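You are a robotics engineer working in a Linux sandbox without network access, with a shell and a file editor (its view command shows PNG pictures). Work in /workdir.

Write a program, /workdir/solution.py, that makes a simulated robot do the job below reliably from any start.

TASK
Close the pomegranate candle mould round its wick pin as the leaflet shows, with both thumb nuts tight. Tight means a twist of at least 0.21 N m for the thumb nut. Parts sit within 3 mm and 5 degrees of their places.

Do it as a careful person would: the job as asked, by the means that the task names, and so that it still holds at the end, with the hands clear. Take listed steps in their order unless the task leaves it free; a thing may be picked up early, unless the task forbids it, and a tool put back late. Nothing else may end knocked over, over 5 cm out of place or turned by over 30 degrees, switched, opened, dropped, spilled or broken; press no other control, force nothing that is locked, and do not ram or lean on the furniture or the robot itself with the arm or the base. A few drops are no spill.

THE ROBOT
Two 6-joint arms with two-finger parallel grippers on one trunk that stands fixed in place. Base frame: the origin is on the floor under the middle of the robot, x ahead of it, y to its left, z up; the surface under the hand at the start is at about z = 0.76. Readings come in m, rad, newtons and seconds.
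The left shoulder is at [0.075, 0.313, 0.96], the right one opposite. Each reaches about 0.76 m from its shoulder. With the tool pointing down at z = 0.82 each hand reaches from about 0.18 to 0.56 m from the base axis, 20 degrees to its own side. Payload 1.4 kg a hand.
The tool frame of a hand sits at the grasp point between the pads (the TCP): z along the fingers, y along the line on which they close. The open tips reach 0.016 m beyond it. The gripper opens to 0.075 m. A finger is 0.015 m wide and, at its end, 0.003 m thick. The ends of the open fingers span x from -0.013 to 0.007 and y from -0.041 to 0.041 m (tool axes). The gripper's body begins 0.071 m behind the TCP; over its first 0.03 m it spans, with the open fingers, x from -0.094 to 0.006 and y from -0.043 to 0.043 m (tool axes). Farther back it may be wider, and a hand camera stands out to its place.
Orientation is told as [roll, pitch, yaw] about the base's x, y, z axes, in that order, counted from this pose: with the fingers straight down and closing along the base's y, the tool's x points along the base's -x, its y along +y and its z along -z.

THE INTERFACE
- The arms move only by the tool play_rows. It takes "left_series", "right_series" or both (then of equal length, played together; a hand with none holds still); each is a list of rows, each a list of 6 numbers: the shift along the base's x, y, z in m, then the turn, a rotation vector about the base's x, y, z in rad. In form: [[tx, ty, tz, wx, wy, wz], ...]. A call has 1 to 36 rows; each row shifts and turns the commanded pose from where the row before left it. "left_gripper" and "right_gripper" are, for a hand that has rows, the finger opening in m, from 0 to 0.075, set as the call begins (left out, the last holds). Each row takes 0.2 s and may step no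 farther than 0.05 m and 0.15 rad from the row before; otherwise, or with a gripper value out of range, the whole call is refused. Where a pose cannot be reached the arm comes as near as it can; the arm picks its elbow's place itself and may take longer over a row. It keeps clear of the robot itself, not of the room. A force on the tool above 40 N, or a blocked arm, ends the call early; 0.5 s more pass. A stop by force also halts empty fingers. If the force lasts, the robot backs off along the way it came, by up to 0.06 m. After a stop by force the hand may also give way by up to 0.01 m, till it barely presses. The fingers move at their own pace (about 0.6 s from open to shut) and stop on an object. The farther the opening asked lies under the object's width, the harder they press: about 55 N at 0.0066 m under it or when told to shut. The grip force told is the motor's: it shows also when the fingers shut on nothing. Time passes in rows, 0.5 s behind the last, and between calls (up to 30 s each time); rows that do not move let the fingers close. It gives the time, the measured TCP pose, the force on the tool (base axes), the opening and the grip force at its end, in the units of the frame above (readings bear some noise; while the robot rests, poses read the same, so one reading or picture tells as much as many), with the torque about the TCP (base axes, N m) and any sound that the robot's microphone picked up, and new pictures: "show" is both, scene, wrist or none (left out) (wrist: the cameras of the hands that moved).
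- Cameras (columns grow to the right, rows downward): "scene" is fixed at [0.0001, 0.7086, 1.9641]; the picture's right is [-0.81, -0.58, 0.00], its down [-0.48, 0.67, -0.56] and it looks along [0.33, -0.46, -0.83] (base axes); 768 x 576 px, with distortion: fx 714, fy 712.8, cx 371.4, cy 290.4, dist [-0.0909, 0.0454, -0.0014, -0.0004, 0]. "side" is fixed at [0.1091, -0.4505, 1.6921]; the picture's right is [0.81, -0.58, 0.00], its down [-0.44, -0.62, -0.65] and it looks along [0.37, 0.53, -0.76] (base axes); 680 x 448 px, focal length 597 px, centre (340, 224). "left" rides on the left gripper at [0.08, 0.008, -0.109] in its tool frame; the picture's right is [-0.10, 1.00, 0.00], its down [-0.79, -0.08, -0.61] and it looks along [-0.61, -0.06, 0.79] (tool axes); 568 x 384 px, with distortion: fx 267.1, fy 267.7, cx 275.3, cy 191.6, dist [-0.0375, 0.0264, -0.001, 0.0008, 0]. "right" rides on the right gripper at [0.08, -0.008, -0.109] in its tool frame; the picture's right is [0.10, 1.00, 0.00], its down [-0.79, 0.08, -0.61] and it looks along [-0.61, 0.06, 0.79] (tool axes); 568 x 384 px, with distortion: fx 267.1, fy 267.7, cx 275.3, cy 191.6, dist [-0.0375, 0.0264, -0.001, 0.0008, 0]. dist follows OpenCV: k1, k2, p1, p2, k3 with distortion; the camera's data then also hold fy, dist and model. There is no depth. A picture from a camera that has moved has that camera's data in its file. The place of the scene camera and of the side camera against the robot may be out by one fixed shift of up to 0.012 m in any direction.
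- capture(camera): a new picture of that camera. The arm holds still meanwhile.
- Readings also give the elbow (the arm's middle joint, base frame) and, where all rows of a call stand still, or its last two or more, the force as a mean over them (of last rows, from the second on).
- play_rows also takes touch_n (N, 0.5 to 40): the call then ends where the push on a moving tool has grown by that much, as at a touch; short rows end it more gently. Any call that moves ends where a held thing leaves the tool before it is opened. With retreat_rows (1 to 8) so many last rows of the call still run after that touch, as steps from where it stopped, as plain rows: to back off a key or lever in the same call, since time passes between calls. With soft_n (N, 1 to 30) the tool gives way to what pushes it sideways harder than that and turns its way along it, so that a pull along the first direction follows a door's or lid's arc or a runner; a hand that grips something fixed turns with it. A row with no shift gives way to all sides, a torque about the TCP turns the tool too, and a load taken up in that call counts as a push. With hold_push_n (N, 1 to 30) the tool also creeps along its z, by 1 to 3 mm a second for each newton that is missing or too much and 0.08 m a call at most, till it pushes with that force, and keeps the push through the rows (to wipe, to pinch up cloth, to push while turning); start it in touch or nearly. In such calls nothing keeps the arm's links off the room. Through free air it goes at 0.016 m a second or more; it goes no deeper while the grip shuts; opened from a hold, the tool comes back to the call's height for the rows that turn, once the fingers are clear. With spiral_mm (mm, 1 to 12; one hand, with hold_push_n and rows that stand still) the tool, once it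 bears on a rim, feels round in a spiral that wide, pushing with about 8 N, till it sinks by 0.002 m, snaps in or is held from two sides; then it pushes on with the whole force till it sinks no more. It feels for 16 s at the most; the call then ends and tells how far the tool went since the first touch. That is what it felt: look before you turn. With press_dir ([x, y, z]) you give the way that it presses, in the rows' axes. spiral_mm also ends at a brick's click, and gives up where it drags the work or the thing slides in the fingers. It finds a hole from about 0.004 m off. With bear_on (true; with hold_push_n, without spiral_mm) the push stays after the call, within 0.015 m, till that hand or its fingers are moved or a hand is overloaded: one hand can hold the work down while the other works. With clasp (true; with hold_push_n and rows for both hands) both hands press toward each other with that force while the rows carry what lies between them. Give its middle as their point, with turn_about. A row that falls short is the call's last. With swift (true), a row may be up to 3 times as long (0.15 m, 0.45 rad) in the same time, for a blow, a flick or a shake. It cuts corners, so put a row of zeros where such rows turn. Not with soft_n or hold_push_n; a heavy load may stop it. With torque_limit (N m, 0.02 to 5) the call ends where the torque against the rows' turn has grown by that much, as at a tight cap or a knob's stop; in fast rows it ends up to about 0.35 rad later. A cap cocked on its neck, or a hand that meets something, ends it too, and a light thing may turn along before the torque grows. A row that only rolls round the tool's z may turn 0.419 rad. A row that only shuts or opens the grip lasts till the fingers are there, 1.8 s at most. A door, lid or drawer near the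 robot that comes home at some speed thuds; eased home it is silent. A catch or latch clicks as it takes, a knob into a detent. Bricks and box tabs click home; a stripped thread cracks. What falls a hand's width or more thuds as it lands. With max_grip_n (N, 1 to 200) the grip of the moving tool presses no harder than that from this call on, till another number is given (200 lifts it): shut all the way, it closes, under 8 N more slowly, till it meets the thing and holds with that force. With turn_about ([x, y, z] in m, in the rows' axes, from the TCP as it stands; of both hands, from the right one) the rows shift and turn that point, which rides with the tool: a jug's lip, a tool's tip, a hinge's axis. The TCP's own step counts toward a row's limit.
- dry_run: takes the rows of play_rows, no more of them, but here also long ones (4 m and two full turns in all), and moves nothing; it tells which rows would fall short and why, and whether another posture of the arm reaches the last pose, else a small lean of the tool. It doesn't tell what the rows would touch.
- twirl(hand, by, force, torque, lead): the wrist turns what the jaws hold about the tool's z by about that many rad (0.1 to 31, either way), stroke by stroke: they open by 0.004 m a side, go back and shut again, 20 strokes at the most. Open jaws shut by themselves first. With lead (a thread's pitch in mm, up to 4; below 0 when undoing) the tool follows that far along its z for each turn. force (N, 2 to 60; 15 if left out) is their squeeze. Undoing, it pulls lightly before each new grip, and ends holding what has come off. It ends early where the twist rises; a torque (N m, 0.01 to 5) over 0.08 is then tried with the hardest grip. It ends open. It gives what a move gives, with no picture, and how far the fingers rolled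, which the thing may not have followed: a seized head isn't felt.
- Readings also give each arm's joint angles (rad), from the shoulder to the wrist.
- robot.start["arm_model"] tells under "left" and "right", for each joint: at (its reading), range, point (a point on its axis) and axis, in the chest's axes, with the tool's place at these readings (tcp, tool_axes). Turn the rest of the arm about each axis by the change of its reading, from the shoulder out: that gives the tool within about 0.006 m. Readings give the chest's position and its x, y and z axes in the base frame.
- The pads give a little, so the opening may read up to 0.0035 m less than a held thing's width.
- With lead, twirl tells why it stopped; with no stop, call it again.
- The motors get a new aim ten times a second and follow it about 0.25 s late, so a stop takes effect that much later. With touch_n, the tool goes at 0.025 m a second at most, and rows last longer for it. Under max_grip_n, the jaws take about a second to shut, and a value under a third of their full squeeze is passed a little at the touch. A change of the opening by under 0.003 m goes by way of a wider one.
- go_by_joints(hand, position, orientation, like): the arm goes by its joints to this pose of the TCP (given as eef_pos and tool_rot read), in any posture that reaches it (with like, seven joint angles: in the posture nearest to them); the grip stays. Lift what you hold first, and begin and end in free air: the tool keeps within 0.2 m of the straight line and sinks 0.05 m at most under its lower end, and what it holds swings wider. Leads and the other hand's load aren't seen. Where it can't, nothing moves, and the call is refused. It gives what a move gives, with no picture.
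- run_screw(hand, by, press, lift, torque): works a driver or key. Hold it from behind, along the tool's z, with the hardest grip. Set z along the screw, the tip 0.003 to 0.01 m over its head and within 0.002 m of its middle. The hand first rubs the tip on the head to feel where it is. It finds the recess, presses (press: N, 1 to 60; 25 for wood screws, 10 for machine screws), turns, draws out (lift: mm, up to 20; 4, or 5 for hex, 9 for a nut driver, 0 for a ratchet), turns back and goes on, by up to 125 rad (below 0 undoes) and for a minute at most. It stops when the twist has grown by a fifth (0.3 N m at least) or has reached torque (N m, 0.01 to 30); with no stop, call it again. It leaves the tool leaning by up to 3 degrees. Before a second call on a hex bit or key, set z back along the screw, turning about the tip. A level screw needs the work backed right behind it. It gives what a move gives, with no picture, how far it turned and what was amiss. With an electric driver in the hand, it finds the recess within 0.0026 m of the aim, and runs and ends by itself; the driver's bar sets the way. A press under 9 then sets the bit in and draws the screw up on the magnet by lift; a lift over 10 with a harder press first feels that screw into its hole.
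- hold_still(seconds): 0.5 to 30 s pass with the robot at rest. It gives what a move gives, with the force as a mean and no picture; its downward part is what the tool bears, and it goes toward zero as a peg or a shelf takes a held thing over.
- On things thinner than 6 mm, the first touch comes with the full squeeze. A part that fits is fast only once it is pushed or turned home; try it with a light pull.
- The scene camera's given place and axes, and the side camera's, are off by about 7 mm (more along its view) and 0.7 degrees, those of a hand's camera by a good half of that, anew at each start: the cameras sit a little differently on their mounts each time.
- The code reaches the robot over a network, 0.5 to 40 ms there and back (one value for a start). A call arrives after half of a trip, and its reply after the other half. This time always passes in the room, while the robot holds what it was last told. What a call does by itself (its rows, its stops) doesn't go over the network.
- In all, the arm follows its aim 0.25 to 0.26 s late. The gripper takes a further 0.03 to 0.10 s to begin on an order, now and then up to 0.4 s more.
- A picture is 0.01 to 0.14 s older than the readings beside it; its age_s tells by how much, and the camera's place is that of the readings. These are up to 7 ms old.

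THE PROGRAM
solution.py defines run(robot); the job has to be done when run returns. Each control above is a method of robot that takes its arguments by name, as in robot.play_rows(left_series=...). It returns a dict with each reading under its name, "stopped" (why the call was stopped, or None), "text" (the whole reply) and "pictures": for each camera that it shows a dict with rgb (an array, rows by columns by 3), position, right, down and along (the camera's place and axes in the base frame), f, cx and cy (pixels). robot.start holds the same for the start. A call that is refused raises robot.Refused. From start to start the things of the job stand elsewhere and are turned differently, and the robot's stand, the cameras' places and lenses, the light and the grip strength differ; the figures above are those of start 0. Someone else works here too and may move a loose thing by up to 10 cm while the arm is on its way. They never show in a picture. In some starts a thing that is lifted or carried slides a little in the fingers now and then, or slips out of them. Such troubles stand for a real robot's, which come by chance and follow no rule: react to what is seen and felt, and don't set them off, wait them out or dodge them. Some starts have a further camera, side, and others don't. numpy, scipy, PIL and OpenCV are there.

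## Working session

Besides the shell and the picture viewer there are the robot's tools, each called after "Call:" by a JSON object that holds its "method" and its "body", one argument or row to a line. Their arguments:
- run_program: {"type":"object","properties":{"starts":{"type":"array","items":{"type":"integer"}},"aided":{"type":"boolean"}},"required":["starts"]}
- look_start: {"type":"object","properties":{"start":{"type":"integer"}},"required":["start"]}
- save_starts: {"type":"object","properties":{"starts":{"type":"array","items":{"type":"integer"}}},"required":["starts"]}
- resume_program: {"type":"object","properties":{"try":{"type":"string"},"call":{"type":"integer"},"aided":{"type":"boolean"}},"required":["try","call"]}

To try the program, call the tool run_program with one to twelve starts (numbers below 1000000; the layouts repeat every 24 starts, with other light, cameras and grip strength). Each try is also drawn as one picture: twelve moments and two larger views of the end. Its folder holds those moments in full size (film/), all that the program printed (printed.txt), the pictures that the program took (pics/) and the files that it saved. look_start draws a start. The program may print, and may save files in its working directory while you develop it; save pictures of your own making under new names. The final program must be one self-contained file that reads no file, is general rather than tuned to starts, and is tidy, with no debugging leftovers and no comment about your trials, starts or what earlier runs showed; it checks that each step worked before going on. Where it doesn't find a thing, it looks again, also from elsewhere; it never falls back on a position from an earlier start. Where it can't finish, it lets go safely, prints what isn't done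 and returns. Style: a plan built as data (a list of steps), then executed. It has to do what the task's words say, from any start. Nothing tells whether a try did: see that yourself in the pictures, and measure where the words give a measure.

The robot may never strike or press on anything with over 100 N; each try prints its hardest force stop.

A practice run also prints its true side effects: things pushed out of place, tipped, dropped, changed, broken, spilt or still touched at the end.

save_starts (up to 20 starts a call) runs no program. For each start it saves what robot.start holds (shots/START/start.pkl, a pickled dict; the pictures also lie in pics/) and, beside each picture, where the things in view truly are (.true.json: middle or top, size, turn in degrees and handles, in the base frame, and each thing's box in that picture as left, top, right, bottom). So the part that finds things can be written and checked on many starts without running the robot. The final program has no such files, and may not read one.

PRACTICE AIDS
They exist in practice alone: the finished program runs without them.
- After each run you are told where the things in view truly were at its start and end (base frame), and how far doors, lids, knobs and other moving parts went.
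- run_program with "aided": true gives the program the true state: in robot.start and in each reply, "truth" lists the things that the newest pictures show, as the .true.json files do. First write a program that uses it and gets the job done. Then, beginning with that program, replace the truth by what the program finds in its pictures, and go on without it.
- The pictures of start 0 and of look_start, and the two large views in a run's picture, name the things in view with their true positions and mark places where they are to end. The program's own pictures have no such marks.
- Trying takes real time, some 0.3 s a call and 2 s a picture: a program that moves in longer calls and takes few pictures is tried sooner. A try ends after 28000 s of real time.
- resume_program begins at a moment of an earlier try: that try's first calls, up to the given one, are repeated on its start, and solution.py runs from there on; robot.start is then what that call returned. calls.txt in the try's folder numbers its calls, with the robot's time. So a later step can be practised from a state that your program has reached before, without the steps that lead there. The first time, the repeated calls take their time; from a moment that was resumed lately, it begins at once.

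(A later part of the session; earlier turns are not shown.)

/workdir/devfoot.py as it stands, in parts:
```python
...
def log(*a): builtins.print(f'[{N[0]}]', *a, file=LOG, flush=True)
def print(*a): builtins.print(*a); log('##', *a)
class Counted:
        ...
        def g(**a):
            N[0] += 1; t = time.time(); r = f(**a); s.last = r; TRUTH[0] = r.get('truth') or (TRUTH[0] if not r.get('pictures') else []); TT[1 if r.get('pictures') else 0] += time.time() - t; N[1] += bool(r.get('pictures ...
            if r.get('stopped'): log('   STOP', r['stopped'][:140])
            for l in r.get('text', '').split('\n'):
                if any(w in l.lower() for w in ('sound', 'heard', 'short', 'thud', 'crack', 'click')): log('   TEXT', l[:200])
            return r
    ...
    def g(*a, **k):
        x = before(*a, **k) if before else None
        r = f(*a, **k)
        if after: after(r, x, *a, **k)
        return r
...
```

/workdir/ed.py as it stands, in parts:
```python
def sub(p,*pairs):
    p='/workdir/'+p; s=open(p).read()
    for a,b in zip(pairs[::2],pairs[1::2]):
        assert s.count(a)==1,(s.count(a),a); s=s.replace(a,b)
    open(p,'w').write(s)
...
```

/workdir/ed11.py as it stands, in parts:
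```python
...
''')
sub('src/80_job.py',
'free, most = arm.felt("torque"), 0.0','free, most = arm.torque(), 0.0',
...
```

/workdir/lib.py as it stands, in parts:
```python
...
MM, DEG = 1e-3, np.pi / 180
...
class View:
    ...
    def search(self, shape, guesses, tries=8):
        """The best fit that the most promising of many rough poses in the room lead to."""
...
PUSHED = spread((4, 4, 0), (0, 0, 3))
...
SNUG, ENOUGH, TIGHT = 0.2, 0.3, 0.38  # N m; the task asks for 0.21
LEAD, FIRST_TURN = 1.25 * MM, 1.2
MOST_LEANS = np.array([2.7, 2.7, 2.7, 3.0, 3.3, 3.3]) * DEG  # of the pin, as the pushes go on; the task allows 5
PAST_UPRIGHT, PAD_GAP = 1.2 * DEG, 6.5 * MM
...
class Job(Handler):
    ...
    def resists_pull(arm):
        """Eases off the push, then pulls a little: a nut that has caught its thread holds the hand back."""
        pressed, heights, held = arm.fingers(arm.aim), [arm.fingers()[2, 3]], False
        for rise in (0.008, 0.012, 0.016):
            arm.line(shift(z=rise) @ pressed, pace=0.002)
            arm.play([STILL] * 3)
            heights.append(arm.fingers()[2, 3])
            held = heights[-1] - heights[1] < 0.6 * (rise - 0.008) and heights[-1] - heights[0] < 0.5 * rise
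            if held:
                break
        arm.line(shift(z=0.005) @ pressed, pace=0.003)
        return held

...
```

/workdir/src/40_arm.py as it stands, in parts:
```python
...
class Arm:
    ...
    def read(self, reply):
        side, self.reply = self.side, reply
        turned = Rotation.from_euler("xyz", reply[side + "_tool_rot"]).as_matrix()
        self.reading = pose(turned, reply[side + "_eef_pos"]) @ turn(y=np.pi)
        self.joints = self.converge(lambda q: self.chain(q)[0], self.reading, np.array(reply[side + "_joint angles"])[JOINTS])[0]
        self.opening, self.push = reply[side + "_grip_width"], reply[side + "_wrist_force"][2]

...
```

Call:
{"method": "run_program", "body": {
  "starts": [280,16,256,292,328,352,290,294],
  "aided": true
}}

```text
start 280: the program ran to its end; ended at 555 s after 347 calls; force stops 0; side effects: none; picture: runs/041_start280/film.png
truly, at the start (base frame, m): mould clamp plate middle [0.445, 0.031, 0.803], turned -108.0 degrees; lower mould half middle [0.44, 0.33, 0.786], turned 139.0 degrees; wick pin middle [0.558, 0.258, 0.816], turned -90.0 degrees; upper mould half middle [0.385, -0.173, 0.783], turned 158.0 degrees; thumb nut middle [0.615, -0.065, 0.769], turned 23.0 degrees; thumb nut middle [0.557, -0.286, 0.778], turned -76.0 degrees; craft stick middle [0.47, 0.485, 0.761], turned -92.0 degrees; upper mould board middle [0.519, -0.251, 0.764], turned -92.0 degrees; craft stick middle [0.483, 0.474, 0.761], turned -92.0 degrees; craft stick middle [0.497, 0.491, 0.761], turned -90.0 degrees; craft stick middle [0.512, 0.469, 0.761], turned -88.0 degrees; craft stick middle [0.537, 0.497, 0.761], turned -81.0 degrees; kitchen scale middle [0.25, 0.83, 0.769], turned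 -90.0 degrees; craft stick middle [0.582, 0.465, 0.761], turned -66.0 degrees; lower mould board middle [0.497, 0.258, 0.775], turned -90.0 degrees; wax pellet tub middle [0.445, 0.84, 0.815], turned -70.0 degrees
truly, at the end (base frame, m): mould clamp plate middle [0.445, 0.031, 0.803], turned -108.0 degrees; lower mould half middle [0.446, 0.031, 0.791], turned -108.0 degrees; wick pin middle [0.446, 0.031, 0.818], turned -125.0 degrees; upper mould half middle [0.446, 0.031, 0.823], turned -108.0 degrees; thumb nut middle [0.459, 0.075, 0.853], turned 4.0 degrees; thumb nut middle [0.431, -0.013, 0.853], turned -116.0 degrees; craft stick middle [0.47, 0.485, 0.761], turned -92.0 degrees; craft stick middle [0.483, 0.474, 0.761], turned -92.0 degrees; sponge middle [0.225, -0.63, 0.776]; craft stick middle [0.497, 0.491, 0.761], turned -90.0 degrees; craft stick middle [0.512, 0.469, 0.761], turned -88.0 degrees; craft stick middle [0.537, 0.497, 0.761], turned -81.0 degrees; lower mould board middle [0.497, 0.258, 0.775], turned -90.0 degrees; upper mould board middle [0.519, -0.25, 0.764], turned -92.0 degrees; craft stick middle [0.582, 0.465, 0.761], turned -66.0 degrees; steel wax pitcher middle [0.613, -0.526, 0.808], turned 60.0 degrees
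truly, parts that move: left hot plate heat dial turns from 210 (shut) to 0 (open) degrees: 210 at the start, 210 to 210 on the way, 210 at the end; kitchen scale tare button slides from 0 (shut) to 2 (open) mm: -0 at the start, -0 to -0 on the way, -0 at the end
The wick pin stands within 0.3 degrees of upright.
The mould is closed and both thumb nuts are tight.
03:53:27 calls 347 pics 79 real 638s (moves 513, pics 57)

start 16: the program ran to its end; ended at 520 s after 331 calls; force stops 0; side effects: none; picture: runs/041_start16/film.png
truly, at the start (base frame, m): mould clamp plate middle [0.445, 0.031, 0.803], turned -108.0 degrees; lower mould half middle [0.44, 0.33, 0.786], turned 139.0 degrees; wick pin middle [0.558, 0.258, 0.816], turned -90.0 degrees; upper mould half middle [0.385, -0.173, 0.783], turned 158.0 degrees; thumb nut middle [0.615, -0.065, 0.769], turned 23.0 degrees; thumb nut middle [0.557, -0.286, 0.778], turned -76.0 degrees; sponge middle [0.225, -0.63, 0.776]; lower mould board middle [0.497, 0.258, 0.775], turned -90.0 degrees; upper mould board middle [0.519, -0.251, 0.764], turned -92.0 degrees; trivet middle [0.45, -0.71, 0.769], turned -85.0 degrees; steel wax pitcher middle [0.613, -0.526, 0.808], turned 60.0 degrees; candle snuffer middle [0.257, -0.77, 0.775], turned 174.0 degrees; craft stick middle [0.483, 0.474, 0.761], turned -92.0 degrees; craft stick middle [0.47, 0.485, 0.761], turned -92.0 degrees
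truly, at the end (base frame, m): mould clamp plate middle [0.444, 0.031, 0.803], turned -107.0 degrees; lower mould half middle [0.445, 0.031, 0.791], turned -107.0 degrees; wick pin middle [0.445, 0.029, 0.818], turned -107.0 degrees; upper mould half middle [0.445, 0.031, 0.823], turned -107.0 degrees; thumb nut middle [0.458, 0.075, 0.853], turned 7.0 degrees; thumb nut middle [0.431, -0.013, 0.853], turned -142.0 degrees; craft stick middle [0.47, 0.485, 0.761], turned -92.0 degrees; sponge middle [0.225, -0.63, 0.776]; craft stick middle [0.483, 0.474, 0.761], turned -92.0 degrees; craft stick middle [0.497, 0.491, 0.761], turned -90.0 degrees; craft stick middle [0.512, 0.469, 0.761], turned -88.0 degrees; craft stick middle [0.537, 0.497, 0.761], turned -81.0 degrees; lower mould board middle [0.497, 0.258, 0.775], turned -90.0 degrees; upper mould board middle [0.519, -0.251, 0.764], turned -92.0 degrees; craft stick middle [0.582, 0.465, 0.761], turned -66.0 degrees; steel wax pitcher middle [0.613, -0.526, 0.808], turned 60.0 degrees
truly, parts that move: kitchen scale tare button slides from 0 (shut) to 2 (open) mm: -0 at the start, -0 to -0 on the way, -0 at the end; left hot plate heat dial turns from 210 (shut) to 0 (open) degrees: 210 at the start, 210 to 210 on the way, 210 at the end
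The wick pin stands within 1.9 degrees of upright.
The mould is closed and both thumb nuts are tight.
03:53:03 calls 331 pics 75 real 646s (moves 523, pics 53)

start 256: the program ran to its end; ended at 685 s after 426 calls; force stops 0; side effects: none; picture: runs/041_start256/film.png
truly, at the start (base frame, m): mould clamp plate middle [0.445, 0.031, 0.803], turned -108.0 degrees; lower mould half middle [0.44, 0.33, 0.786], turned 139.0 degrees; wick pin middle [0.558, 0.258, 0.816], turned -90.0 degrees; upper mould half middle [0.385, -0.173, 0.783], turned 158.0 degrees; thumb nut middle [0.615, -0.065, 0.769], turned 23.0 degrees; thumb nut middle [0.557, -0.286, 0.778], turned -76.0 degrees; sponge middle [0.225, -0.63, 0.776]; craft stick middle [0.47, 0.485, 0.761], turned -92.0 degrees; craft stick middle [0.483, 0.474, 0.761], turned -92.0 degrees; craft stick middle [0.497, 0.491, 0.761], turned -90.0 degrees; craft stick middle [0.512, 0.469, 0.761], turned -88.0 degrees; craft stick middle [0.537, 0.497, 0.761], turned -81.0 degrees; upper mould board middle [0.519, -0.251, 0.764], turned -92.0 degrees; trivet middle [0.45, -0.71, 0.769], turned -85.0 degrees; steel wax pitcher middle [0.613, -0.526, 0.808], turned 60.0 degrees; kitchen scale middle [0.25, 0.83, 0.769], turned -90.0 degrees
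truly, at the end (base frame, m): mould clamp plate middle [0.445, 0.031, 0.803], turned -108.0 degrees; lower mould half middle [0.445, 0.031, 0.791], turned -108.0 degrees; wick pin middle [0.448, 0.031, 0.818], turned -115.0 degrees; upper mould half middle [0.445, 0.032, 0.823], turned -108.0 degrees; thumb nut middle [0.459, 0.075, 0.853], turned 1.0 degrees; thumb nut middle [0.431, -0.012, 0.853], turned -99.0 degrees; craft stick middle [0.47, 0.485, 0.761], turned -92.0 degrees; craft stick middle [0.483, 0.474, 0.761], turned -92.0 degrees; sponge middle [0.225, -0.63, 0.776]; craft stick middle [0.497, 0.491, 0.761], turned -90.0 degrees; craft stick middle [0.512, 0.469, 0.761], turned -88.0 degrees; lower mould board middle [0.497, 0.258, 0.775], turned -90.0 degrees; craft stick middle [0.537, 0.497, 0.761], turned -81.0 degrees; upper mould board middle [0.519, -0.251, 0.764], turned -92.0 degrees; craft stick middle [0.582, 0.465, 0.761], turned -66.0 degrees; steel wax pitcher middle [0.613, -0.526, 0.808], turned 60.0 degrees
truly, parts that move: left hot plate heat dial turns from 210 (shut) to 0 (open) degrees: 210 at the start, 210 to 210 on the way, 210 at the end; kitchen scale tare button slides from 0 (shut) to 2 (open) mm: -0 at the start, -0 to -0 on the way, -0 at the end
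The wick pin stands within 3.2 degrees of upright.
The mould is closed and both thumb nuts are tight.
03:54:54 calls 426 pics 98 real 758s (moves 608, pics 75)

start 292: the program ran to its end; ended at 691 s after 434 calls; force stops 0; side effects: none; picture: runs/041_start292/film.png
truly, at the start (base frame, m): mould clamp plate middle [0.451, 0.046, 0.803], turned -101.0 degrees; lower mould half middle [0.633, 0.243, 0.786], turned -86.0 degrees; wick pin middle [0.569, 0.276, 0.815], turned -91.0 degrees; upper mould half middle [0.641, -0.263, 0.784], turned -8.0 degrees; thumb nut middle [0.536, -0.359, 0.769], turned 51.0 degrees; thumb nut middle [0.517, -0.13, 0.778], turned -111.0 degrees; craft stick middle [0.47, 0.485, 0.761], turned -92.0 degrees; upper mould board middle [0.516, -0.223, 0.764], turned -90.0 degrees; craft stick middle [0.483, 0.474, 0.761], turned -92.0 degrees; craft stick middle [0.497, 0.491, 0.761], turned -90.0 degrees; craft stick middle [0.512, 0.469, 0.761], turned -88.0 degrees; craft stick middle [0.537, 0.497, 0.761], turned -81.0 degrees; lower mould board middle [0.508, 0.276, 0.775], turned -91.0 degrees; craft stick middle [0.582, 0.465, 0.761], turned -66.0 degrees; kitchen scale middle [0.25, 0.83, 0.769], turned -90.0 degrees
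truly, at the end (base frame, m): mould clamp plate middle [0.451, 0.046, 0.803], turned -101.0 degrees; lower mould half middle [0.452, 0.046, 0.791], turned -101.0 degrees; wick pin middle [0.453, 0.044, 0.818], turned -118.0 degrees; upper mould half middle [0.452, 0.046, 0.823], turned -101.0 degrees; thumb nut middle [0.46, 0.091, 0.853], turned 11.0 degrees; thumb nut middle [0.443, 0.001, 0.853], turned -162.0 degrees; sponge middle [0.225, -0.63, 0.776]; craft stick middle [0.47, 0.485, 0.761], turned -92.0 degrees; craft stick middle [0.483, 0.474, 0.761], turned -92.0 degrees; craft stick middle [0.497, 0.491, 0.761], turned -90.0 degrees; craft stick middle [0.512, 0.469, 0.761], turned -88.0 degrees; lower mould board middle [0.508, 0.276, 0.775], turned -91.0 degrees; craft stick middle [0.537, 0.497, 0.761], turned -81.0 degrees; upper mould board middle [0.516, -0.223, 0.764], turned -90.0 degrees; craft stick middle [0.582, 0.465, 0.761], turned -66.0 degrees; steel wax pitcher middle [0.613, -0.526, 0.808], turned 60.0 degrees
truly, parts that move: kitchen scale tare button slides from 0 (shut) to 2 (open) mm: -0 at the start, -0 to -0 on the way, -0 at the end; left hot plate heat dial turns from 210 (shut) to 0 (open) degrees: 210 at the start, 210 to 210 on the way, 210 at the end
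To put the lower half over the studs: the lower mould half slipped out of the fingers.
   put aside lower mould half
The wick pin stands within 1.9 degrees of upright.
   put aside upper mould half
The mould is closed and both thumb nuts are tight.
03:55:42 calls 434 pics 93 real 806s (moves 663, pics 66)

start 328: the program ran to its end; ended at 541 s after 347 calls; force stops 0; side effects: none; picture: runs/041_start328/film.png
truly, at the start (base frame, m): mould clamp plate middle [0.445, 0.031, 0.803], turned -108.0 degrees; lower mould half middle [0.44, 0.33, 0.786], turned 139.0 degrees; wick pin middle [0.558, 0.258, 0.816], turned -90.0 degrees; upper mould half middle [0.385, -0.173, 0.783], turned 158.0 degrees; thumb nut middle [0.615, -0.064, 0.769], turned 23.0 degrees; thumb nut middle [0.557, -0.286, 0.778], turned -76.0 degrees; lower mould board middle [0.497, 0.258, 0.775], turned -90.0 degrees; sponge middle [0.225, -0.63, 0.776]; craft stick middle [0.482, 0.474, 0.761], turned -91.0 degrees; upper mould board middle [0.519, -0.25, 0.764], turned -92.0 degrees; craft stick middle [0.47, 0.485, 0.761], turned -92.0 degrees; craft stick middle [0.512, 0.469, 0.761], turned -88.0 degrees; trivet middle [0.45, -0.71, 0.769], turned -85.0 degrees; craft stick middle [0.497, 0.491, 0.761], turned -90.0 degrees; steel wax pitcher middle [0.613, -0.526, 0.808], turned 60.0 degrees; candle snuffer middle [0.258, -0.77, 0.775], turned 174.0 degrees
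truly, at the end (base frame, m): mould clamp plate middle [0.445, 0.031, 0.803], turned -108.0 degrees; lower mould half middle [0.446, 0.031, 0.791], turned -108.0 degrees; wick pin middle [0.445, 0.031, 0.818], turned -116.0 degrees; upper mould half middle [0.446, 0.031, 0.823], turned -108.0 degrees; thumb nut middle [0.459, 0.075, 0.853], turned 5.0 degrees; thumb nut middle [0.431, -0.013, 0.853], turned -92.0 degrees; craft stick middle [0.47, 0.485, 0.761], turned -92.0 degrees; sponge middle [0.225, -0.63, 0.776]; craft stick middle [0.482, 0.474, 0.761], turned -91.0 degrees; craft stick middle [0.497, 0.491, 0.761], turned -90.0 degrees; craft stick middle [0.512, 0.469, 0.761], turned -88.0 degrees; craft stick middle [0.537, 0.497, 0.761], turned -81.0 degrees; lower mould board middle [0.497, 0.258, 0.775], turned -90.0 degrees; upper mould board middle [0.519, -0.25, 0.764], turned -92.0 degrees; craft stick middle [0.582, 0.465, 0.761], turned -66.0 degrees; steel wax pitcher middle [0.613, -0.526, 0.808], turned 60.0 degrees
truly, parts that move: left hot plate heat dial turns from 210 (shut) to 0 (open) degrees: 210 at the start, 210 to 210 on the way, 210 at the end; kitchen scale tare button slides from 0 (shut) to 2 (open) mm: -0 at the start, -0 to -0 on the way, -0 at the end
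The wick pin stands within 0.6 degrees of upright.
To start the first thumb nut: the thumb nut slipped out of the fingers.
The mould is closed and both thumb nuts are tight.
03:53:40 calls 347 pics 79 real 649s (moves 520, pics 55)

start 352: the program ran to its end; ended at 465 s after 295 calls; force stops 0; side effects: none; picture: runs/041_start352/film.png
truly, at the start (base frame, m): mould clamp plate middle [0.445, 0.031, 0.803], turned -108.0 degrees; lower mould half middle [0.44, 0.33, 0.786], turned 139.0 degrees; wick pin middle [0.558, 0.258, 0.816], turned -90.0 degrees; upper mould half middle [0.385, -0.173, 0.783], turned 158.0 degrees; thumb nut middle [0.615, -0.065, 0.769], turned 23.0 degrees; thumb nut middle [0.557, -0.286, 0.778], turned -76.0 degrees; sponge middle [0.225, -0.63, 0.776]; lower mould board middle [0.497, 0.258, 0.775], turned -90.0 degrees; upper mould board middle [0.519, -0.251, 0.764], turned -92.0 degrees; trivet middle [0.45, -0.71, 0.769], turned -85.0 degrees; steel wax pitcher middle [0.613, -0.526, 0.808], turned 60.0 degrees; candle snuffer middle [0.257, -0.77, 0.775], turned 174.0 degrees
truly, at the end (base frame, m): mould clamp plate middle [0.445, 0.031, 0.803], turned -108.0 degrees; lower mould half middle [0.445, 0.031, 0.791], turned -108.0 degrees; wick pin middle [0.445, 0.031, 0.818], turned -117.0 degrees; upper mould half middle [0.445, 0.032, 0.823], turned -107.0 degrees; thumb nut middle [0.459, 0.075, 0.853], turned 0.0 degrees; thumb nut middle [0.431, -0.013, 0.853], turned -76.0 degrees; craft stick middle [0.47, 0.485, 0.761], turned -92.0 degrees; sponge middle [0.225, -0.63, 0.776]; craft stick middle [0.483, 0.474, 0.761], turned -92.0 degrees; craft stick middle [0.497, 0.491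, 0.761], turned -90.0 degrees; craft stick middle [0.512, 0.469, 0.761], turned -88.0 degrees; craft stick middle [0.537, 0.497, 0.761], turned -81.0 degrees; lower mould board middle [0.497, 0.258, 0.775], turned -90.0 degrees; upper mould board middle [0.519, -0.251, 0.764], turned -92.0 degrees; craft stick middle [0.582, 0.465, 0.761], turned -66.0 degrees; steel wax pitcher middle [0.613, -0.526, 0.808], turned 60.0 degrees
truly, parts that move: kitchen scale tare button slides from 0 (shut) to 2 (open) mm: -0 at the start, -0 to -0 on the way, -0 at the end; left hot plate heat dial turns from 210 (shut) to 0 (open) degrees: 210 at the start, 210 to 210 on the way, 210 at the end
The wick pin stands within 1.4 degrees of upright.
The mould is closed and both thumb nuts are tight.
03:52:10 calls 295 pics 67 real 560s (moves 447, pics 48)

start 290: the program ran to its end; ended at 805 s after 484 calls; force stops 0; side effects: none; picture: runs/041_start290/film.png
truly, at the start (base frame, m): mould clamp plate middle [0.474, 0.041, 0.803], turned -82.0 degrees; lower mould half middle [0.381, 0.225, 0.786], turned 105.0 degrees; wick pin middle [0.533, 0.277, 0.816], turned -92.0 degrees; upper mould half middle [0.422, -0.22, 0.784], turned -155.0 degrees; thumb nut middle [0.644, -0.329, 0.778], turned -91.0 degrees; thumb nut middle [0.546, -0.103, 0.769], turned -114.0 degrees; sponge middle [0.225, -0.63, 0.776]; lower mould board middle [0.472, 0.278, 0.775], turned -92.0 degrees; candle snuffer middle [0.257, -0.77, 0.775], turned 174.0 degrees; trivet middle [0.45, -0.71, 0.769], turned -85.0 degrees; upper mould board middle [0.534, -0.267, 0.764], turned -91.0 degrees; steel wax pitcher middle [0.613, -0.526, 0.808], turned 60.0 degrees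; craft stick middle [0.483, 0.474, 0.761], turned -92.0 degrees; craft stick middle [0.47, 0.485, 0.761], turned -92.0 degrees
truly, at the end (base frame, m): mould clamp plate middle [0.468, 0.041, 0.803], turned -83.0 degrees; lower mould half middle [0.468, 0.042, 0.791], turned 96.0 degrees; wick pin middle [0.47, 0.039, 0.818], turned -125.0 degrees; upper mould half middle [0.468, 0.041, 0.823], turned -84.0 degrees; thumb nut middle [0.463, 0.087, 0.853], turned -94.0 degrees; thumb nut middle [0.474, -0.005, 0.853], turned 158.0 degrees; craft stick middle [0.47, 0.485, 0.761], turned -92.0 degrees; sponge middle [0.225, -0.63, 0.776]; craft stick middle [0.483, 0.474, 0.761], turned -92.0 degrees; craft stick middle [0.497, 0.491, 0.761], turned -90.0 degrees; craft stick middle [0.512, 0.469, 0.761], turned -88.0 degrees; lower mould board middle [0.472, 0.278, 0.775], turned -92.0 degrees; craft stick middle [0.537, 0.497, 0.761], turned -81.0 degrees; upper mould board middle [0.534, -0.267, 0.764], turned -91.0 degrees; craft stick middle [0.582, 0.465, 0.761], turned -66.0 degrees; steel wax pitcher middle [0.613, -0.526, 0.808], turned 60.0 degrees
truly, parts that move: kitchen scale tare button slides from 0 (shut) to 2 (open) mm: -0 at the start, -0 to -0 on the way, -0 at the end; left hot plate heat dial turns from 210 (shut) to 0 (open) degrees: 210 at the start, 210 to 210 on the way, 210 at the end; right hot plate heat dial turns from 210 (shut) to 0 (open) degrees: 210 at the start, 210 to 210 on the way, 210 at the end
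The wick pin stands within 0.7 degrees of upright.
To start the first thumb nut: the thumb nut didn't stay on its stud.
   put aside thumb nut
To start the first thumb nut: the thumb nut slipped out of the fingers.
   put aside thumb nut
The mould is closed and both thumb nuts are tight.
03:58:53 calls 484 pics 101 real 997s (moves 828, pics 72)

start 294: the program ran to its end; ended at 745 s after 445 calls; force stops 0; side effects: none; picture: runs/041_start294/film.png
truly, at the start (base frame, m): mould clamp plate middle [0.442, 0.024, 0.803], turned -90.0 degrees; lower mould half middle [0.494, 0.176, 0.786], turned 23.0 degrees; wick pin middle [0.528, 0.28, 0.816], turned -83.0 degrees; upper mould half middle [0.469, -0.321, 0.784], turned 14.0 degrees; thumb nut middle [0.635, -0.172, 0.778], turned -7.0 degrees; thumb nut middle [0.694, -0.266, 0.769], turned -121.0 degrees; craft stick middle [0.47, 0.485, 0.761], turned -92.0 degrees; craft stick middle [0.483, 0.474, 0.761], turned -92.0 degrees; craft stick middle [0.497, 0.491, 0.761], turned -90.0 degrees; upper mould board middle [0.525, -0.25, 0.764], turned -77.0 degrees; craft stick middle [0.512, 0.469, 0.761], turned -88.0 degrees; craft stick middle [0.537, 0.497, 0.761], turned -81.0 degrees; lower mould board middle [0.468, 0.271, 0.775], turned -83.0 degrees; craft stick middle [0.582, 0.465, 0.761], turned -66.0 degrees; kitchen scale middle [0.25, 0.83, 0.769], turned -90.0 degrees
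truly, at the end (base frame, m): mould clamp plate middle [0.443, 0.024, 0.803], turned -90.0 degrees; lower mould half middle [0.443, 0.024, 0.791], turned -90.0 degrees; wick pin middle [0.444, 0.022, 0.818], turned -119.0 degrees; upper mould half middle [0.443, 0.024, 0.823], turned -89.0 degrees; thumb nut middle [0.442, 0.07, 0.853], turned -4.0 degrees; thumb nut middle [0.443, -0.022, 0.853], turned -45.0 degrees; sponge middle [0.225, -0.63, 0.776]; craft stick middle [0.47, 0.485, 0.761], turned -92.0 degrees; craft stick middle [0.483, 0.474, 0.761], turned -92.0 degrees; craft stick middle [0.497, 0.491, 0.761], turned -90.0 degrees; lower mould board middle [0.468, 0.271, 0.775], turned -83.0 degrees; craft stick middle [0.512, 0.469, 0.761], turned -88.0 degrees; craft stick middle [0.537, 0.497, 0.761], turned -81.0 degrees; craft stick middle [0.582, 0.465, 0.761], turned -66.0 degrees; upper mould board middle [0.525, -0.25, 0.764], turned -77.0 degrees; trivet middle [0.45, -0.71, 0.769], turned -85.0 degrees
truly, parts that move: left hot plate heat dial turns from 210 (shut) to 0 (open) degrees: 210 at the start, 210 to 210 on the way, 210 at the end; kitchen scale tare button slides from 0 (shut) to 2 (open) mm: -0 at the start, -0 to -0 on the way, -0 at the end
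The wick pin stands within 1.7 degrees of upright.
   put aside upper mould half
   put aside thumb nut
To start the first thumb nut: the thumb nut slipped out of the fingers.
The mould is closed and both thumb nuts are tight.
03:56:26 calls 445 pics 95 real 818s (moves 664, pics 69)
```

```bash
cd /workdir; grep -n "stands\|== STEP\|##" runs/041_start256/log.txt | cut -c1-190; echo; awk '/start the first thumb nut [0-9]/{f=1} f{print}' runs/041_start290/log.txt | cut -c1-170 | head -120
```

```text
2:[0] == STEP measure the left hand 0s
5:[1] == STEP measure the right hand 2s
8:[2] == STEP get the left arm's bearings 3s
23:[20] == STEP get the right arm's bearings 51s
38:[39] == STEP find the parts 93s
72:[82] == STEP put the lower half over the studs 176s
107:[122] == STEP stand the wick pin in the lower half 257s
161:[174]  stands True [-2.2  3.9] err[-1.4 -0.   0.8] tilt 4.5/4 [-2.  2.] scores 0.68 0.75 0.79 0.90
185:[200]  stands True [ 2.2 -3.2] err[-2.2 -2.4  0.3] tilt 3.9/4 [ 1. -2.] scores 0.83 0.68 0.75 0.80
209:[225]  stands True [ 3. -1.] err[-2.6 -1.8  0.5] tilt 3.1/3 [ 2. -1.] scores 0.78 0.76 0.74 0.82
233:[250]  stands True [-2.7 -1.9] err[-3.7 -1.1  0.7] tilt 3.4/3 [-2. -2.] scores 0.82 0.63 0.77 0.82
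257:[276]  stands True [3.  2.8] err[-2.8 -0.2  0.6] tilt 4.1/4 [2. 1.] scores 0.67 0.72 0.78 0.90
281:[301]  stands True [ 3.  -1.1] err[-2.5 -0.8  0.7] tilt 3.2/3 [ 2. -1.] scores 0.57 0.76 0.81 0.90
282:[301] ## The wick pin stands within 3.2 degrees of upright.
283:[301] == STEP close the mould with the upper half 514s
320:[341] == STEP start the first thumb nut 580s
359:[384] == STEP start the second thumb nut 667s
398:[425] == STEP take the hands away 754s
399:[426] ## The mould is closed and both thumb nuts are tight.
400:[426] ## 03:54:54 calls 426 pics 98 real 758s (moves 608, pics 75)

[207] == STEP start the first thumb nut 408s
[207]  grasp thumb nut right lean20 [-2.8 -1.6 21.9] (0, 0.045) 1.4s
[210]  look r [ 543.5 -109.6  850.7]
[210]     thumb nut m0.79 s1.00 [-0.9  2.5 -0.   0.  -0.7 -0.5] sur1.2 err[-1.4 -5.1 -0.5] tilt 1.8/0
[211]   line z822.2 T lag[ 0.1 -1.   0.7 -0.1 -0.1  0.2] F[1.  0.6 0.1] Tz-0.01 w44.9 e63
[213]  look r [ 541.7 -110.3  822.2]
[213]     thumb nut m0.79 s1.00 [ 0.6  0.5 -0.8  1.5  1.4  0.2] sur1.4 err[-1.1 -5.  -0.7] tilt 1.1/0
[214]   line z800.6 T lag[ 0.3  0.4 -0.7 -0.1  0.1  0.3] F[1.2 0.1 1.1] Tz0.02 w44.9 e64
[216]  look r [ 542.2 -108.9  800.6]
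[216]     thumb nut m0.78 s1.00 [ 1.1 -0.6 -0.4  0.8 -0.   0.8] sur3.0 err[-0.7 -5.2 -0.8] tilt 1.0/0
[217]   line z787.9 T lag[-0.4  0.4 -0.2  0.   0.2 -0.1] F[-0.8 -1.2  2.1] Tz-0.02 w44.9 e65
[219]   line z780.4 T lag[ 0.1 -0.3 -0.7 -0.   0.3 -0.3] F[-0.6  1.6  0.3] Tz-0.03 w44.9 e65
[220]   grip w26.0
[221]   line z800.5  lag[-0.5  0.  -5.6  0.4  0.1 -0.2] F[-0.1 -0.4 -2.4] Tz-0.02 w26.0 e65
[224]  look r [ 543.4 -109.1  905. ]
[224]     held m0.82 [-0.4 -0.1 -0.2 -0.  -0.8  0. ] w26.0 err[-0.4 -5.7 -0.8] tilt 1.1/1
[227]  look r [426.5  20.7 903.9]
[227]     held m0.80 [-0.4 -0.1 -0.2 -0.  -0.8  0. ] w26.0 err[ 1.2 -3.6  2. ] tilt 1.0/1
[227]     clamp pla m0.84 s0.80 [-0.7 -0.2  0.1 -0.7 -0.1  0.3] sur1.9 err[ 1.5 -2.6 -0.5] tilt 0.0/0
[227]     upper mou m0.71 s0.94 [-1.2  1.2 -0.6  1.2  0.6  0.1] sur2.5 err[ 1.6 -2.3  0.1] tilt 0.3/0
[230]   line z880.5 T lag[-0.6  1.4 -3.5  0.1  0.2  0.2] F[-0.2 -0.1 -0.7] Tz-0.05 w26.0 e53
[232]  look r [479.8  -8.6 880.8]
[232]     held m0.80 [-0.4 -0.1 -0.2  0.  -0.8  0. ] w26.0 err[ 0.6 -2.7  0.9] tilt 0.1/1
[232]     clamp pla m0.84 s0.79 [-0.7 -1.2 -0.5 -0.4 -0.4  0.3] sur2.5 err[ 1.5 -2.6 -0.5] tilt 0.0/0
[232]     upper mou m0.65 s0.83 [-0.4 -1.2  0.1 -0.3 -0.1  0.6] sur2.9 err[ 1.1 -2.4  0.3] tilt 0.2/0
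[233]   line z876.5 T lag[-1.3 -0.8  1.6  0.2 -0.1  0.1] F[ 5.4  4.2 -0.3] Tz-0.03 w26.0 e55
[235]   line z871.4 T lag[ 0.5  2.1  2.5 -0.  -0.1  0.1] F[-1.8 -1.4 -0.6] Tz0.00 w26.0 e55
[236]   line z865.6  lag[ 0.7  2.   4.7 -0.  -0.2  0.1] F[2.4 2.1 5.3] Tz0.04 w26.0 e56
[236]  touch [0. 0.] [1.6 1.4 6.7] entry 7
[237]   line z865.7  lag[ 4.   1.5  4.7 -0.3 -0.8  0.6] F[1.7 0.8 6.2] Tz0.02 w26.0 e50
[238]   line z872.1  lag[ 2.5  1.5  3.1 -0.4 -0.6  0.4] F[-4.4 -3.6 -1. ] Tz0.04 w26.0 e49
[240]   line z875.8  lag[ 2.8  1.4  2.8 -0.4 -0.6  0.3] F[-0.1  1.2 -0.4] Tz-0.02 w26.0 e47
[242]   line z879.6  lag[ 3.2  1.2  2.6 -0.4 -0.6  0.1] F[-3.3 -1.7  0.1] Tz-0.04 w26.0 e46
[244]   line z868.7  lag[ 2.7  0.3  2.7 -0.6 -0.3  0.2] F[ 0.1 -0.1  0.4] Tz-0.02 w26.0 e49
[244]  resists False
[245]   line z871.3  lag[ 1.8  1.   2.3 -0.1 -0.4 -0.3] F[ 1.2  0.7 -0.8] Tz-0.02 w26.0 e55
[246]   line z887.2  lag[ 2.1  1.2  1.2 -0.1 -0.4 -0.2] F[-3.  -1.6 -1.2] Tz-0.02 w26.0 e51
[248]  look r [482.3  -9.  887.3]
[248]     held m0.81 [-0.3 -0.1 -0.3 -0.  -0.7  0. ] w26.0 err[ 2.2 -5.4  0.4] tilt 0.3/1
[248]     clamp pla m0.83 s0.79 [ 1.8  0.3 -1.1 -0.4 -0.4 -0.2] sur5.2 err[ 1.5 -2.7 -0.5] tilt 0.0/0
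[248]     upper mou m0.65 s0.88 [ 0.6  0.1 -0.8 -0.3  0.1  0. ] sur3.0 err[ 1.1 -2.5  0.2] tilt 0.3/0
[249]   line z876.5 T lag[-1.2  0.5  1.6 -0.2 -0.1  0.1] F[-2.4 -1.9 -0.7] Tz0.02 w26.0 e53
[251]   line z869.7 T lag[ 0.6 -1.   0.8 -0.2 -0.1 -0. ] F[0.9 0.3 0.8] Tz0.00 w26.0 e54
[252]   line z867.6  lag[-0.  -0.8  6.7  0.1 -0.2  0.1] F[ 0.9  1.  11.5] Tz0.02 w26.0 e56
[252]  touch [2. 0.] [1.4 0.3 8.7] entry 7
[253]   line z867.6  lag[ 2.2 -2.4  6.7 -0.6 -1.1  0.8] F[-2.6 -3.1  7.1] Tz0.06 w26.0 e51
[254]   line z869.2  lag[ 2.1 -1.1  0.3 -0.5 -0.8  0.5] F[-3.5 -2.7  0. ] Tz0.06 w26.0 e50
[256]   line z871.6  lag[ 1.9 -0.6 -1.3 -0.3 -0.7  0.4] F[-3.2 -2.2 -1.4] Tz-0.01 w26.0 e49
[258]   line z868.3  lag[ 1.1 -1.6  2.4 -0.2 -0.6  0.4] F[3.1 2.2 8.9] Tz0.00 w26.0 e51
[258]  resists True
[264]  look r [479.7 -14.8 899. ]
[264]     clamp pla m0.86 s0.70 [ 0.   0.4 -0.3  0.   0.3 -0.1] sur1.1 err[ 1.6 -2.7 -0.5] tilt 0.0/0
[264]     upper mou m0.73 s0.80 [ 1.   0.1  0.9  0.4 -0.2  0. ] sur1.6 err[ 1.2 -2.5  0.3] tilt 0.3/0
[264]     MISS thumb nut m0.19 s1.00 sur1.9
[267]  look r [473.6  -6.8 899. ]
[267]     clamp pla m0.71 s0.47 [-0.2  1.2  0.2  0.3 -0.9 -0.1] sur2.1 err[ 1.6 -2.5 -0.5] tilt 0.0/0
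[267]     upper mou m0.75 s1.00 [ 0.7 -1.9  0.7 -0.1 -0.7 -0.3] sur2.9 err[ 1.  -2.6  0.3] tilt 0.3/0
[267]     MISS thumb nut m0.23 s1.00 sur2.3
[270]  look r [481.5  -7.9 902.3]
[270]     clamp pla m0.83 s0.78 [ 1.1  0.1 -1.1 -0.9 -0.3 -0. ] sur2.4 err[ 1.5 -2.7 -0.5] tilt 0.0/0
[270]     upper mou m0.67 s0.96 [ 0.4  0.3  0.2  0.2 -0.   0. ] sur1.2 err[ 1.  -2.6  0.3] tilt 0.4/0
[270]     MISS thumb nut m0.20 s1.00 sur3.7
[273]  look r [485.8 -19.  901. ]
[273]     clamp pla m0.80 s0.72 [-1.1  0.2 -2.1  0.3  0.4 -0.2] sur2.5 err[ 1.4 -2.8 -0.5] tilt 0.0/0
[273]     upper mou m0.73 s0.91 [-0.4 -0.3  0.3 -0.1  0.3 -0. ] sur1.4 err[ 0.9 -2.7  0.4] tilt 0.4/0
[273]     MISS thumb nut m0.17 s1.00 sur1.1
[276]  look r [469.8  -3.2 898.4]
[276]     clamp pla m0.76 s0.31 [-0.6  0.8  0.8 -0.   0.2 -0.1] sur1.2 err[ 1.5 -2.6 -0.5] tilt 0.0/0
[276]     upper mou m0.76 s0.88 [ 0.4 -0.9  0.2  0.  -0.7 -0.1] sur2.4 err[ 0.9 -2.7  0.4] tilt 0.4/0
[276]     MISS thumb nut m0.18 s1.00 sur1.9
[276]  confirm thumb nut False None
[276] ## To start the first thumb nut: the thumb nut didn't stay on its stud.
[279]  look r [423.5 -49.3 912. ]
[279]     rec yellow [570.1  45.1] pin0:0.42 thu0:0.00 thu62:0.44 thu90:0.39 thu180:0.00 0.8s
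[282]  look r [478.5 -12.9 906.9]
[282]     clamp pla m0.80 s0.74 [ 1.4 -0.6 -1.6 -0.8 -0.3 -0. ] sur2.6 err[ 1.6 -2.6 -0.5] tilt 0.0/0
[282]     upper mou m0.67 s1.00 [-0.4  0.9 -0.6  0.6  0.2 -0.1] sur1.6 err[ 1.1 -2.7  0.5] tilt 0.4/0
[282]     rec yellow [559.8  38.4] pin0:0.41 thu0:0.29 thu62:0.49 thu90:0.34 thu180:0.00 0.9s
[285]  look r [482.9 -21.8 900.2]
[285]     clamp pla m0.80 s0.68 [-0.2 -0.3 -0.1 -0.   0.3  0.1] sur0.7 err[ 1.6 -2.6 -0.5] tilt 0.0/0
[285]     upper mou m0.68 s0.86 [ 0.8 -0.1  0.7  0.1  0.1  0. ] sur1.2 err[ 1.1 -2.7  0.5] tilt 0.5/0
[285]     rec yellow [520.3  86.3] pin0:0.27 thu0:0.33 thu62:0.52 thu90:0.31 thu180:0.00 0.9s
[288]  look r [472.9  -7.9 902.4]
[288]     clamp pla m0.68 s0.45 [-0.2 -0.3  1.2  0.4  0.5  0.5] sur1.5 err[ 1.6 -2.8 -0.5] tilt 0.0/0
[288]     upper mou m0.67 s0.99 [ 0.2 -0.6 -0.5 -0.  -0.3 -0.1] sur2.1 err[ 1.1 -2.8  0.4] tilt 0.5/0
[288]     rec yellow [596.4  -4.8] pin0:0.48 thu0:0.48 thu62:0.46 thu90:0.31 thu180:0.00 0.9s
[288]     thumb nut m0.46 s1.00 [ 0.3 -0.1 -0.1  0.1 -0.  -0.1] sur0.0 err[-2.6 -3.4  3.3] tilt 58.8/62
[288]  grasp thumb nut right lean80 [-9.2 -1.6 14.6] (0, 0.045) 3.8s
[291]  look r [494.   -7.3 929.5]
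[291]     thumb nut m0.57 s1.00 [6.8 0.8 2.2 0.1 0.4 1.1] sur1.8 err[ 0.4 -3.   1.3] tilt 58.7/62
[292]   line z900.4 T lag[-2.  -1.3 -1.7 -0.2  0.4  0.3] F[-2.6 -1.7 -0.2] Tz-0.03 w45.1 e53
[294]  look r [492.7  -8.3 900.5]
[294]     thumb nut m0.49 s1.00 [-2.1 -1.3 -0.8  1.1  2.5  0.9] sur3.2 err[ 0.5 -4.   1.7] tilt 60.1/62
[295]   line z880.3 T lag[-0.9  0.  -2.3 -0.3  0.3  0.5] F[1.8 1.3 1.6] Tz0.01 w45.1 e54
[297]  look r [493.9  -8.1 880.3]
[297]     thumb nut m0.49 s1.00 [-2.9 -1.5 -1.2 -0.8 -1.6  0.9] sur2.7 err[-0.8 -4.7  2.5] tilt 59.6/62
[298]   line z871.8 T lag[-0.6  0.7  1.3  0.3 -0.   0.1] F[ 3.5  2.5 -0.1] Tz0.03 w45.1 e59
[300]   line z865.9 T lag[ 1.7  0.2  2.5  0.3  0.2 -0.3] F[1.1 0.7 0. ] Tz0.01 w45.1 e59
[301]   grip w26.2
[302]   line z890.0  lag[ 2.9  1.   1.6  0.3 -0.1 -0.2] F[0.3 0.6 0.5] Tz-0.02 w26.2 e53
[305]  look r [496.1  -7.7 913.4]
[305]     held m0.52 [-0.8  0.1  1.7 -0.1  1.9  0.2] w26.2 err[ 0.1 -4.2  1.1] tilt 61.3/62
[305] ##    put aside thumb nut
[306]    STOP stopped in row 9 (right hand): the held thing left the tool; the commanded pose is now the measured one
[307] ## To start the first thumb nut: the thumb nut slipped out of the fingers.
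[310]  look r [358.3 -85.7 918.5]
[313]  look r [ 291.7 -154.2  918.7]
[313]     rec yellow [377.   20.1] pin0:0.00 thu0:0.00 thu62:0.64 thu90:0.61 thu180:0.69 0.6s
[316]  look r [377.1  32.7 891.4]
[316]     clamp pla m0.80 s0.81 [-1.9  0.3 -0.1  0.2  0.3  0.2] sur1.6 err[ 1.2 -3.  -0.5] tilt 0.0/0
[316]     upper mou m0.72 s0.81 [ 0.3 -1.   1.4 -0.4  0.2 -0.4] sur2.2 err[ 0.7 -3.1  0.5] tilt 0.4/0
[316]     rec yellow [373.1  31.8] pin0:0.00 thu0:0.64 thu62:0.56 thu90:0.48 thu180:0.65 1.0s
[319]  look r [373.9  17.7 890.7]
[319]     clamp pla m0.76 s0.59 [ 0.7  0.7  0.6 -0.6 -0.5 -0.5] sur2.3 err[ 1.  -3.  -0.5] tilt 0.0/0
[319]     upper mou m0.73 s0.94 [-1.4  1.3 -1.2  0.3  0.8 -0.1] sur3.0 err[ 0.6 -2.9  0.4] tilt 0.5/0
[319]     rec yellow [377.9  26. ] pin0:0.00 thu0:0.50 thu62:0.50 thu90:0.53 thu180:0.67 0.9s
[319]     thumb nut m0.67 s1.00 [ 1.7  0.1  0.2 -0.   0.1 -0.3] sur0.1 err[ 1.3 -4.   1.7] tilt 177.9/180
[319]  grasp thumb nut left lean150 [0.  4.8 0.3] (0, 0.045) 3.5s
[323]  look l [379.   40.8 841.9]
[323]     thumb nut m0.58 s1.00 [0.1 3.3 0.2 3.9 0.5 1.3] sur2.1 err[ 1.2 -2.2  0.7] tilt 179.6/180
```

```bash
cd /workdir; cat > s3.py <<'E'
import glob,re,numpy as np
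pat=r'\[\d+\]   line z([\d.]+) +lag\[(.*?)\] F\[(.*?)\] Tz(\S+) w\S+ e(\d+)'
out=[]
for f in sorted(glob.glob('runs/03[3-9]_*/log.txt')+glob.glob('runs/04*_*/log.txt')):
    L=open(f).read().split('\n')
    for i,l in enumerate(L):
        if ' resists ' in l:
            j=i-1
            while ' touch ' not in L[j]: j-=1
            t=re.search(r'touch \[(.*?)\] \[(.*?)\]',L[j]); pos=np.array(t[2].split(),float)
            seq=[re.match(pat,m) for m in L[j-1:i]]; seq=[(float(g[1]),float(g[2].split()[2]),float(g[3].split()[2]),float(g[4]),int(g[5])) for g in seq if g]
            res='True' in l
            conf=next((m for m in L[i:i+40] if 'confirm' in m),'') if res else ''
            ok='' if not res else 'OK ' if 'True' in conf else 'BAD'
            out.append((f.split('/')[1],res,ok,t[1],pos,seq))
print(len(out), sum(o[1] for o in out), sum(o[2]=='BAD' for o in out))
def show(o):
    f,res,ok,a,pos,s=o
    print(f[:3],f[9:].ljust(3),str(res)[0],ok,'a[%s]'%a,pos,'F0 %.0f %.0f'%(s[0][2],s[1][2]),'dz',' '.join('%.1f'%(x[0]-s[1][0]) for x in s[2:-1]),'F',' '.join('%.0f'%x[2] for x in s[2:-1]),'e',s[0][4])
for o in out:
    if o[2]!='OK ': show(o)
print()
ok=[o for o in out if o[2]=='OK ']
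for o in sorted(ok,key=lambda o:-o[5][-2][2])[:25]: show(o)
print('F at last pull', np.percentile([o[5][-2][2] for o in ok],[0,5,25,50,75,95,100]))
print('dz', np.percentile([o[5][-2][0]-o[5][2][0] for o in ok],[0,5,25,50,75,95,100]))
print('z', np.percentile([o[4][2] for o in ok],[0,5,25,50,75,95,100]))
E
python3 s3.py
```

```text
97 92 1
038 241 F  a[0. 0.] [ 0.6 -0.5  7.3] F0 1 4 dz 4.0 6.9 13.8 F -1 -1 -2 e 53
038 241 F  a[2. 0.] [4.3 0.3 7.1] F0 5 2 dz 5.7 6.0 9.9 F -1 -0 -1 e 52
041 290 F  a[0. 0.] [1.6 1.4 6.7] F0 5 6 dz 6.4 10.1 13.9 F -1 -0 0 e 56
041 290 T BAD a[2. 0.] [1.4 0.3 8.7] F0 12 7 dz 1.6 4.0 F 0 -1 e 56
041 290 F  a[0. 0.] [ 3.1 -0.3  7.6] F0 3 -0 dz 2.9 6.6 9.8 F -1 -1 -2 e 77
041 290 F  a[2. 0.] [ 4.4 -0.4  7.7] F0 3 1 dz 4.3 8.1 12.8 F -2 -2 -2 e 77

040 289 T OK  a[0. 0.] [ 1.2 -0.4  6.5] F0 9 4 dz 2.7 4.9 F -1 -2 e 79
038 266 T OK  a[0. 0.] [-0.6 -1.   6.3] F0 9 6 dz 2.0 2.6 F -2 -2 e 57
036 253 T OK  a[0. 0.] [0.5 1.4 5.8] F0 7 4 dz 1.8 3.0 F -3 -4 e 52
040 291 T OK  a[0. 0.] [-0.8 -0.8  6.3] F0 8 1 dz 1.8 3.0 F -7 -4 e 56
038 266 T OK  a[0. 0.] [0.9 0.4 5.8] F0 8 6 dz 1.6 2.6 F -7 -5 e 60
035 246 T OK  a[0. 0.] [-0.4  0.5  6.3] F0 9 6 dz 1.6 2.5 F -1 -5 e 71
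036 259 T OK  a[0. 0.] [-0.8  0.5  6.7] F0 6 4 dz 1.6 2.4 F -8 -5 e 53
038 6   T OK  a[0. 0.] [-0.9  0.3  6.7] F0 8 5 dz 1.3 1.9 F -2 -6 e 62
041 290 T OK  a[0. 0.] [-0.5  1.   6.9] F0 4 2 dz 2.4 3.2 F -0 -6 e 53
038 21  T OK  a[0. 0.] [-0.3  0.4  6.8] F0 13 13 dz 1.9 2.9 F -3 -6 e 106
038 15  T OK  a[0. 0.] [-1.1  0.4  6.5] F0 10 7 dz 1.2 2.0 F -1 -6 e 89
040 297 T OK  a[0. 0.] [-1.1  0.8  5.8] F0 11 6 dz 1.7 2.1 F 0 -6 e 64
041 294 T OK  a[0. 0.] [0.4 1.3 6. ] F0 9 4 dz 1.7 2.6 F -4 -6 e 67
036 263 T OK  a[0. 0.] [0.7 0.6 6.7] F0 10 8 dz 1.4 2.2 F -3 -7 e 82
038 241 T OK  a[0. 0.] [-1.2  0.6  6.4] F0 11 11 dz 2.0 2.8 F -3 -7 e 78
038 6   T OK  a[0. 0.] [-0.6 -0.7  5.8] F0 14 6 dz 1.4 2.2 F -4 -7 e 104
038 5   T OK  a[0. 0.] [-0.9 -0.5  6.8] F0 5 6 dz 1.8 2.9 F -7 -7 e 60
040 292 T OK  a[0. 0.] [-0.6  0.1  6.7] F0 8 3 dz 1.8 2.6 F -5 -7 e 55
041 294 T OK  a[0. 0.] [-0.5  0.2  7.1] F0 7 1 dz 2.0 3.0 F -2 -7 e 55
038 270 T OK  a[0. 0.] [-0.1  0.2  5.9] F0 8 4 dz 1.3 2.2 F -3 -7 e 60
041 352 T OK  a[0. 0.] [-0.2 -0.   5.9] F0 8 6 dz 1.5 2.6 F -4 -7 e 72
036 257 T OK  a[0. 0.] [-0.1  0.4  5.7] F0 10 4 dz 1.8 2.7 F -5 -7 e 66
038 23  T OK  a[0. 0.] [0.1 0.4 5.7] F0 12 15 dz 2.0 3.1 F -2 -7 e 98
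041 328 T OK  a[0. 0.] [-0.5 -0.1  5.9] F0 9 6 dz 1.6 2.6 F -2 -7 e 72
038 22  T OK  a[0. 0.] [-0.4  1.2  6. ] F0 12 9 dz 1.8 2.1 F -4 -7 e 90
F at last pull [-14.1  -13.25 -10.7   -8.8   -7.2   -4.7   -1.5 ]
dz [0.3 0.5 0.8 0.9 1.  1.2 2.2]
z [4.8  5.35 5.8  6.1  6.45 6.9  7.1 ]
```

```bash
cd /workdir; cat > ed12.py <<'E'
from ed import *
sub('src/80_job.py',
'''            if held:
                break
''','''            if held and arm.push < -HELD_BACK:
                break
''',
'''LEAD, FIRST_TURN = 1.25 * MM, 1.2
''','''HELD_BACK = 3.5  # N, a pull that the joints' friction doesn't account for
LEAD, FIRST_TURN = 1.25 * MM, 1.2
''')
E
PYTHONPATH=. python3 ed12.py; sh build.sh; cp lib.py solution.py; awk 'length>130' lib.py; python3 -m pyflakes solution.py 2>&1 | head; python3 -c "import ast;ast.parse(open('solution.py').read())"; rm -rf src_v10; cp -r src src_v10; cp solution.py final_v10.py; md5sum solution.py
```

```text
python3.13: No module named pyflakes
2532a89ee6d95f91c0e4c7fa2cc5d708  solution.py
```

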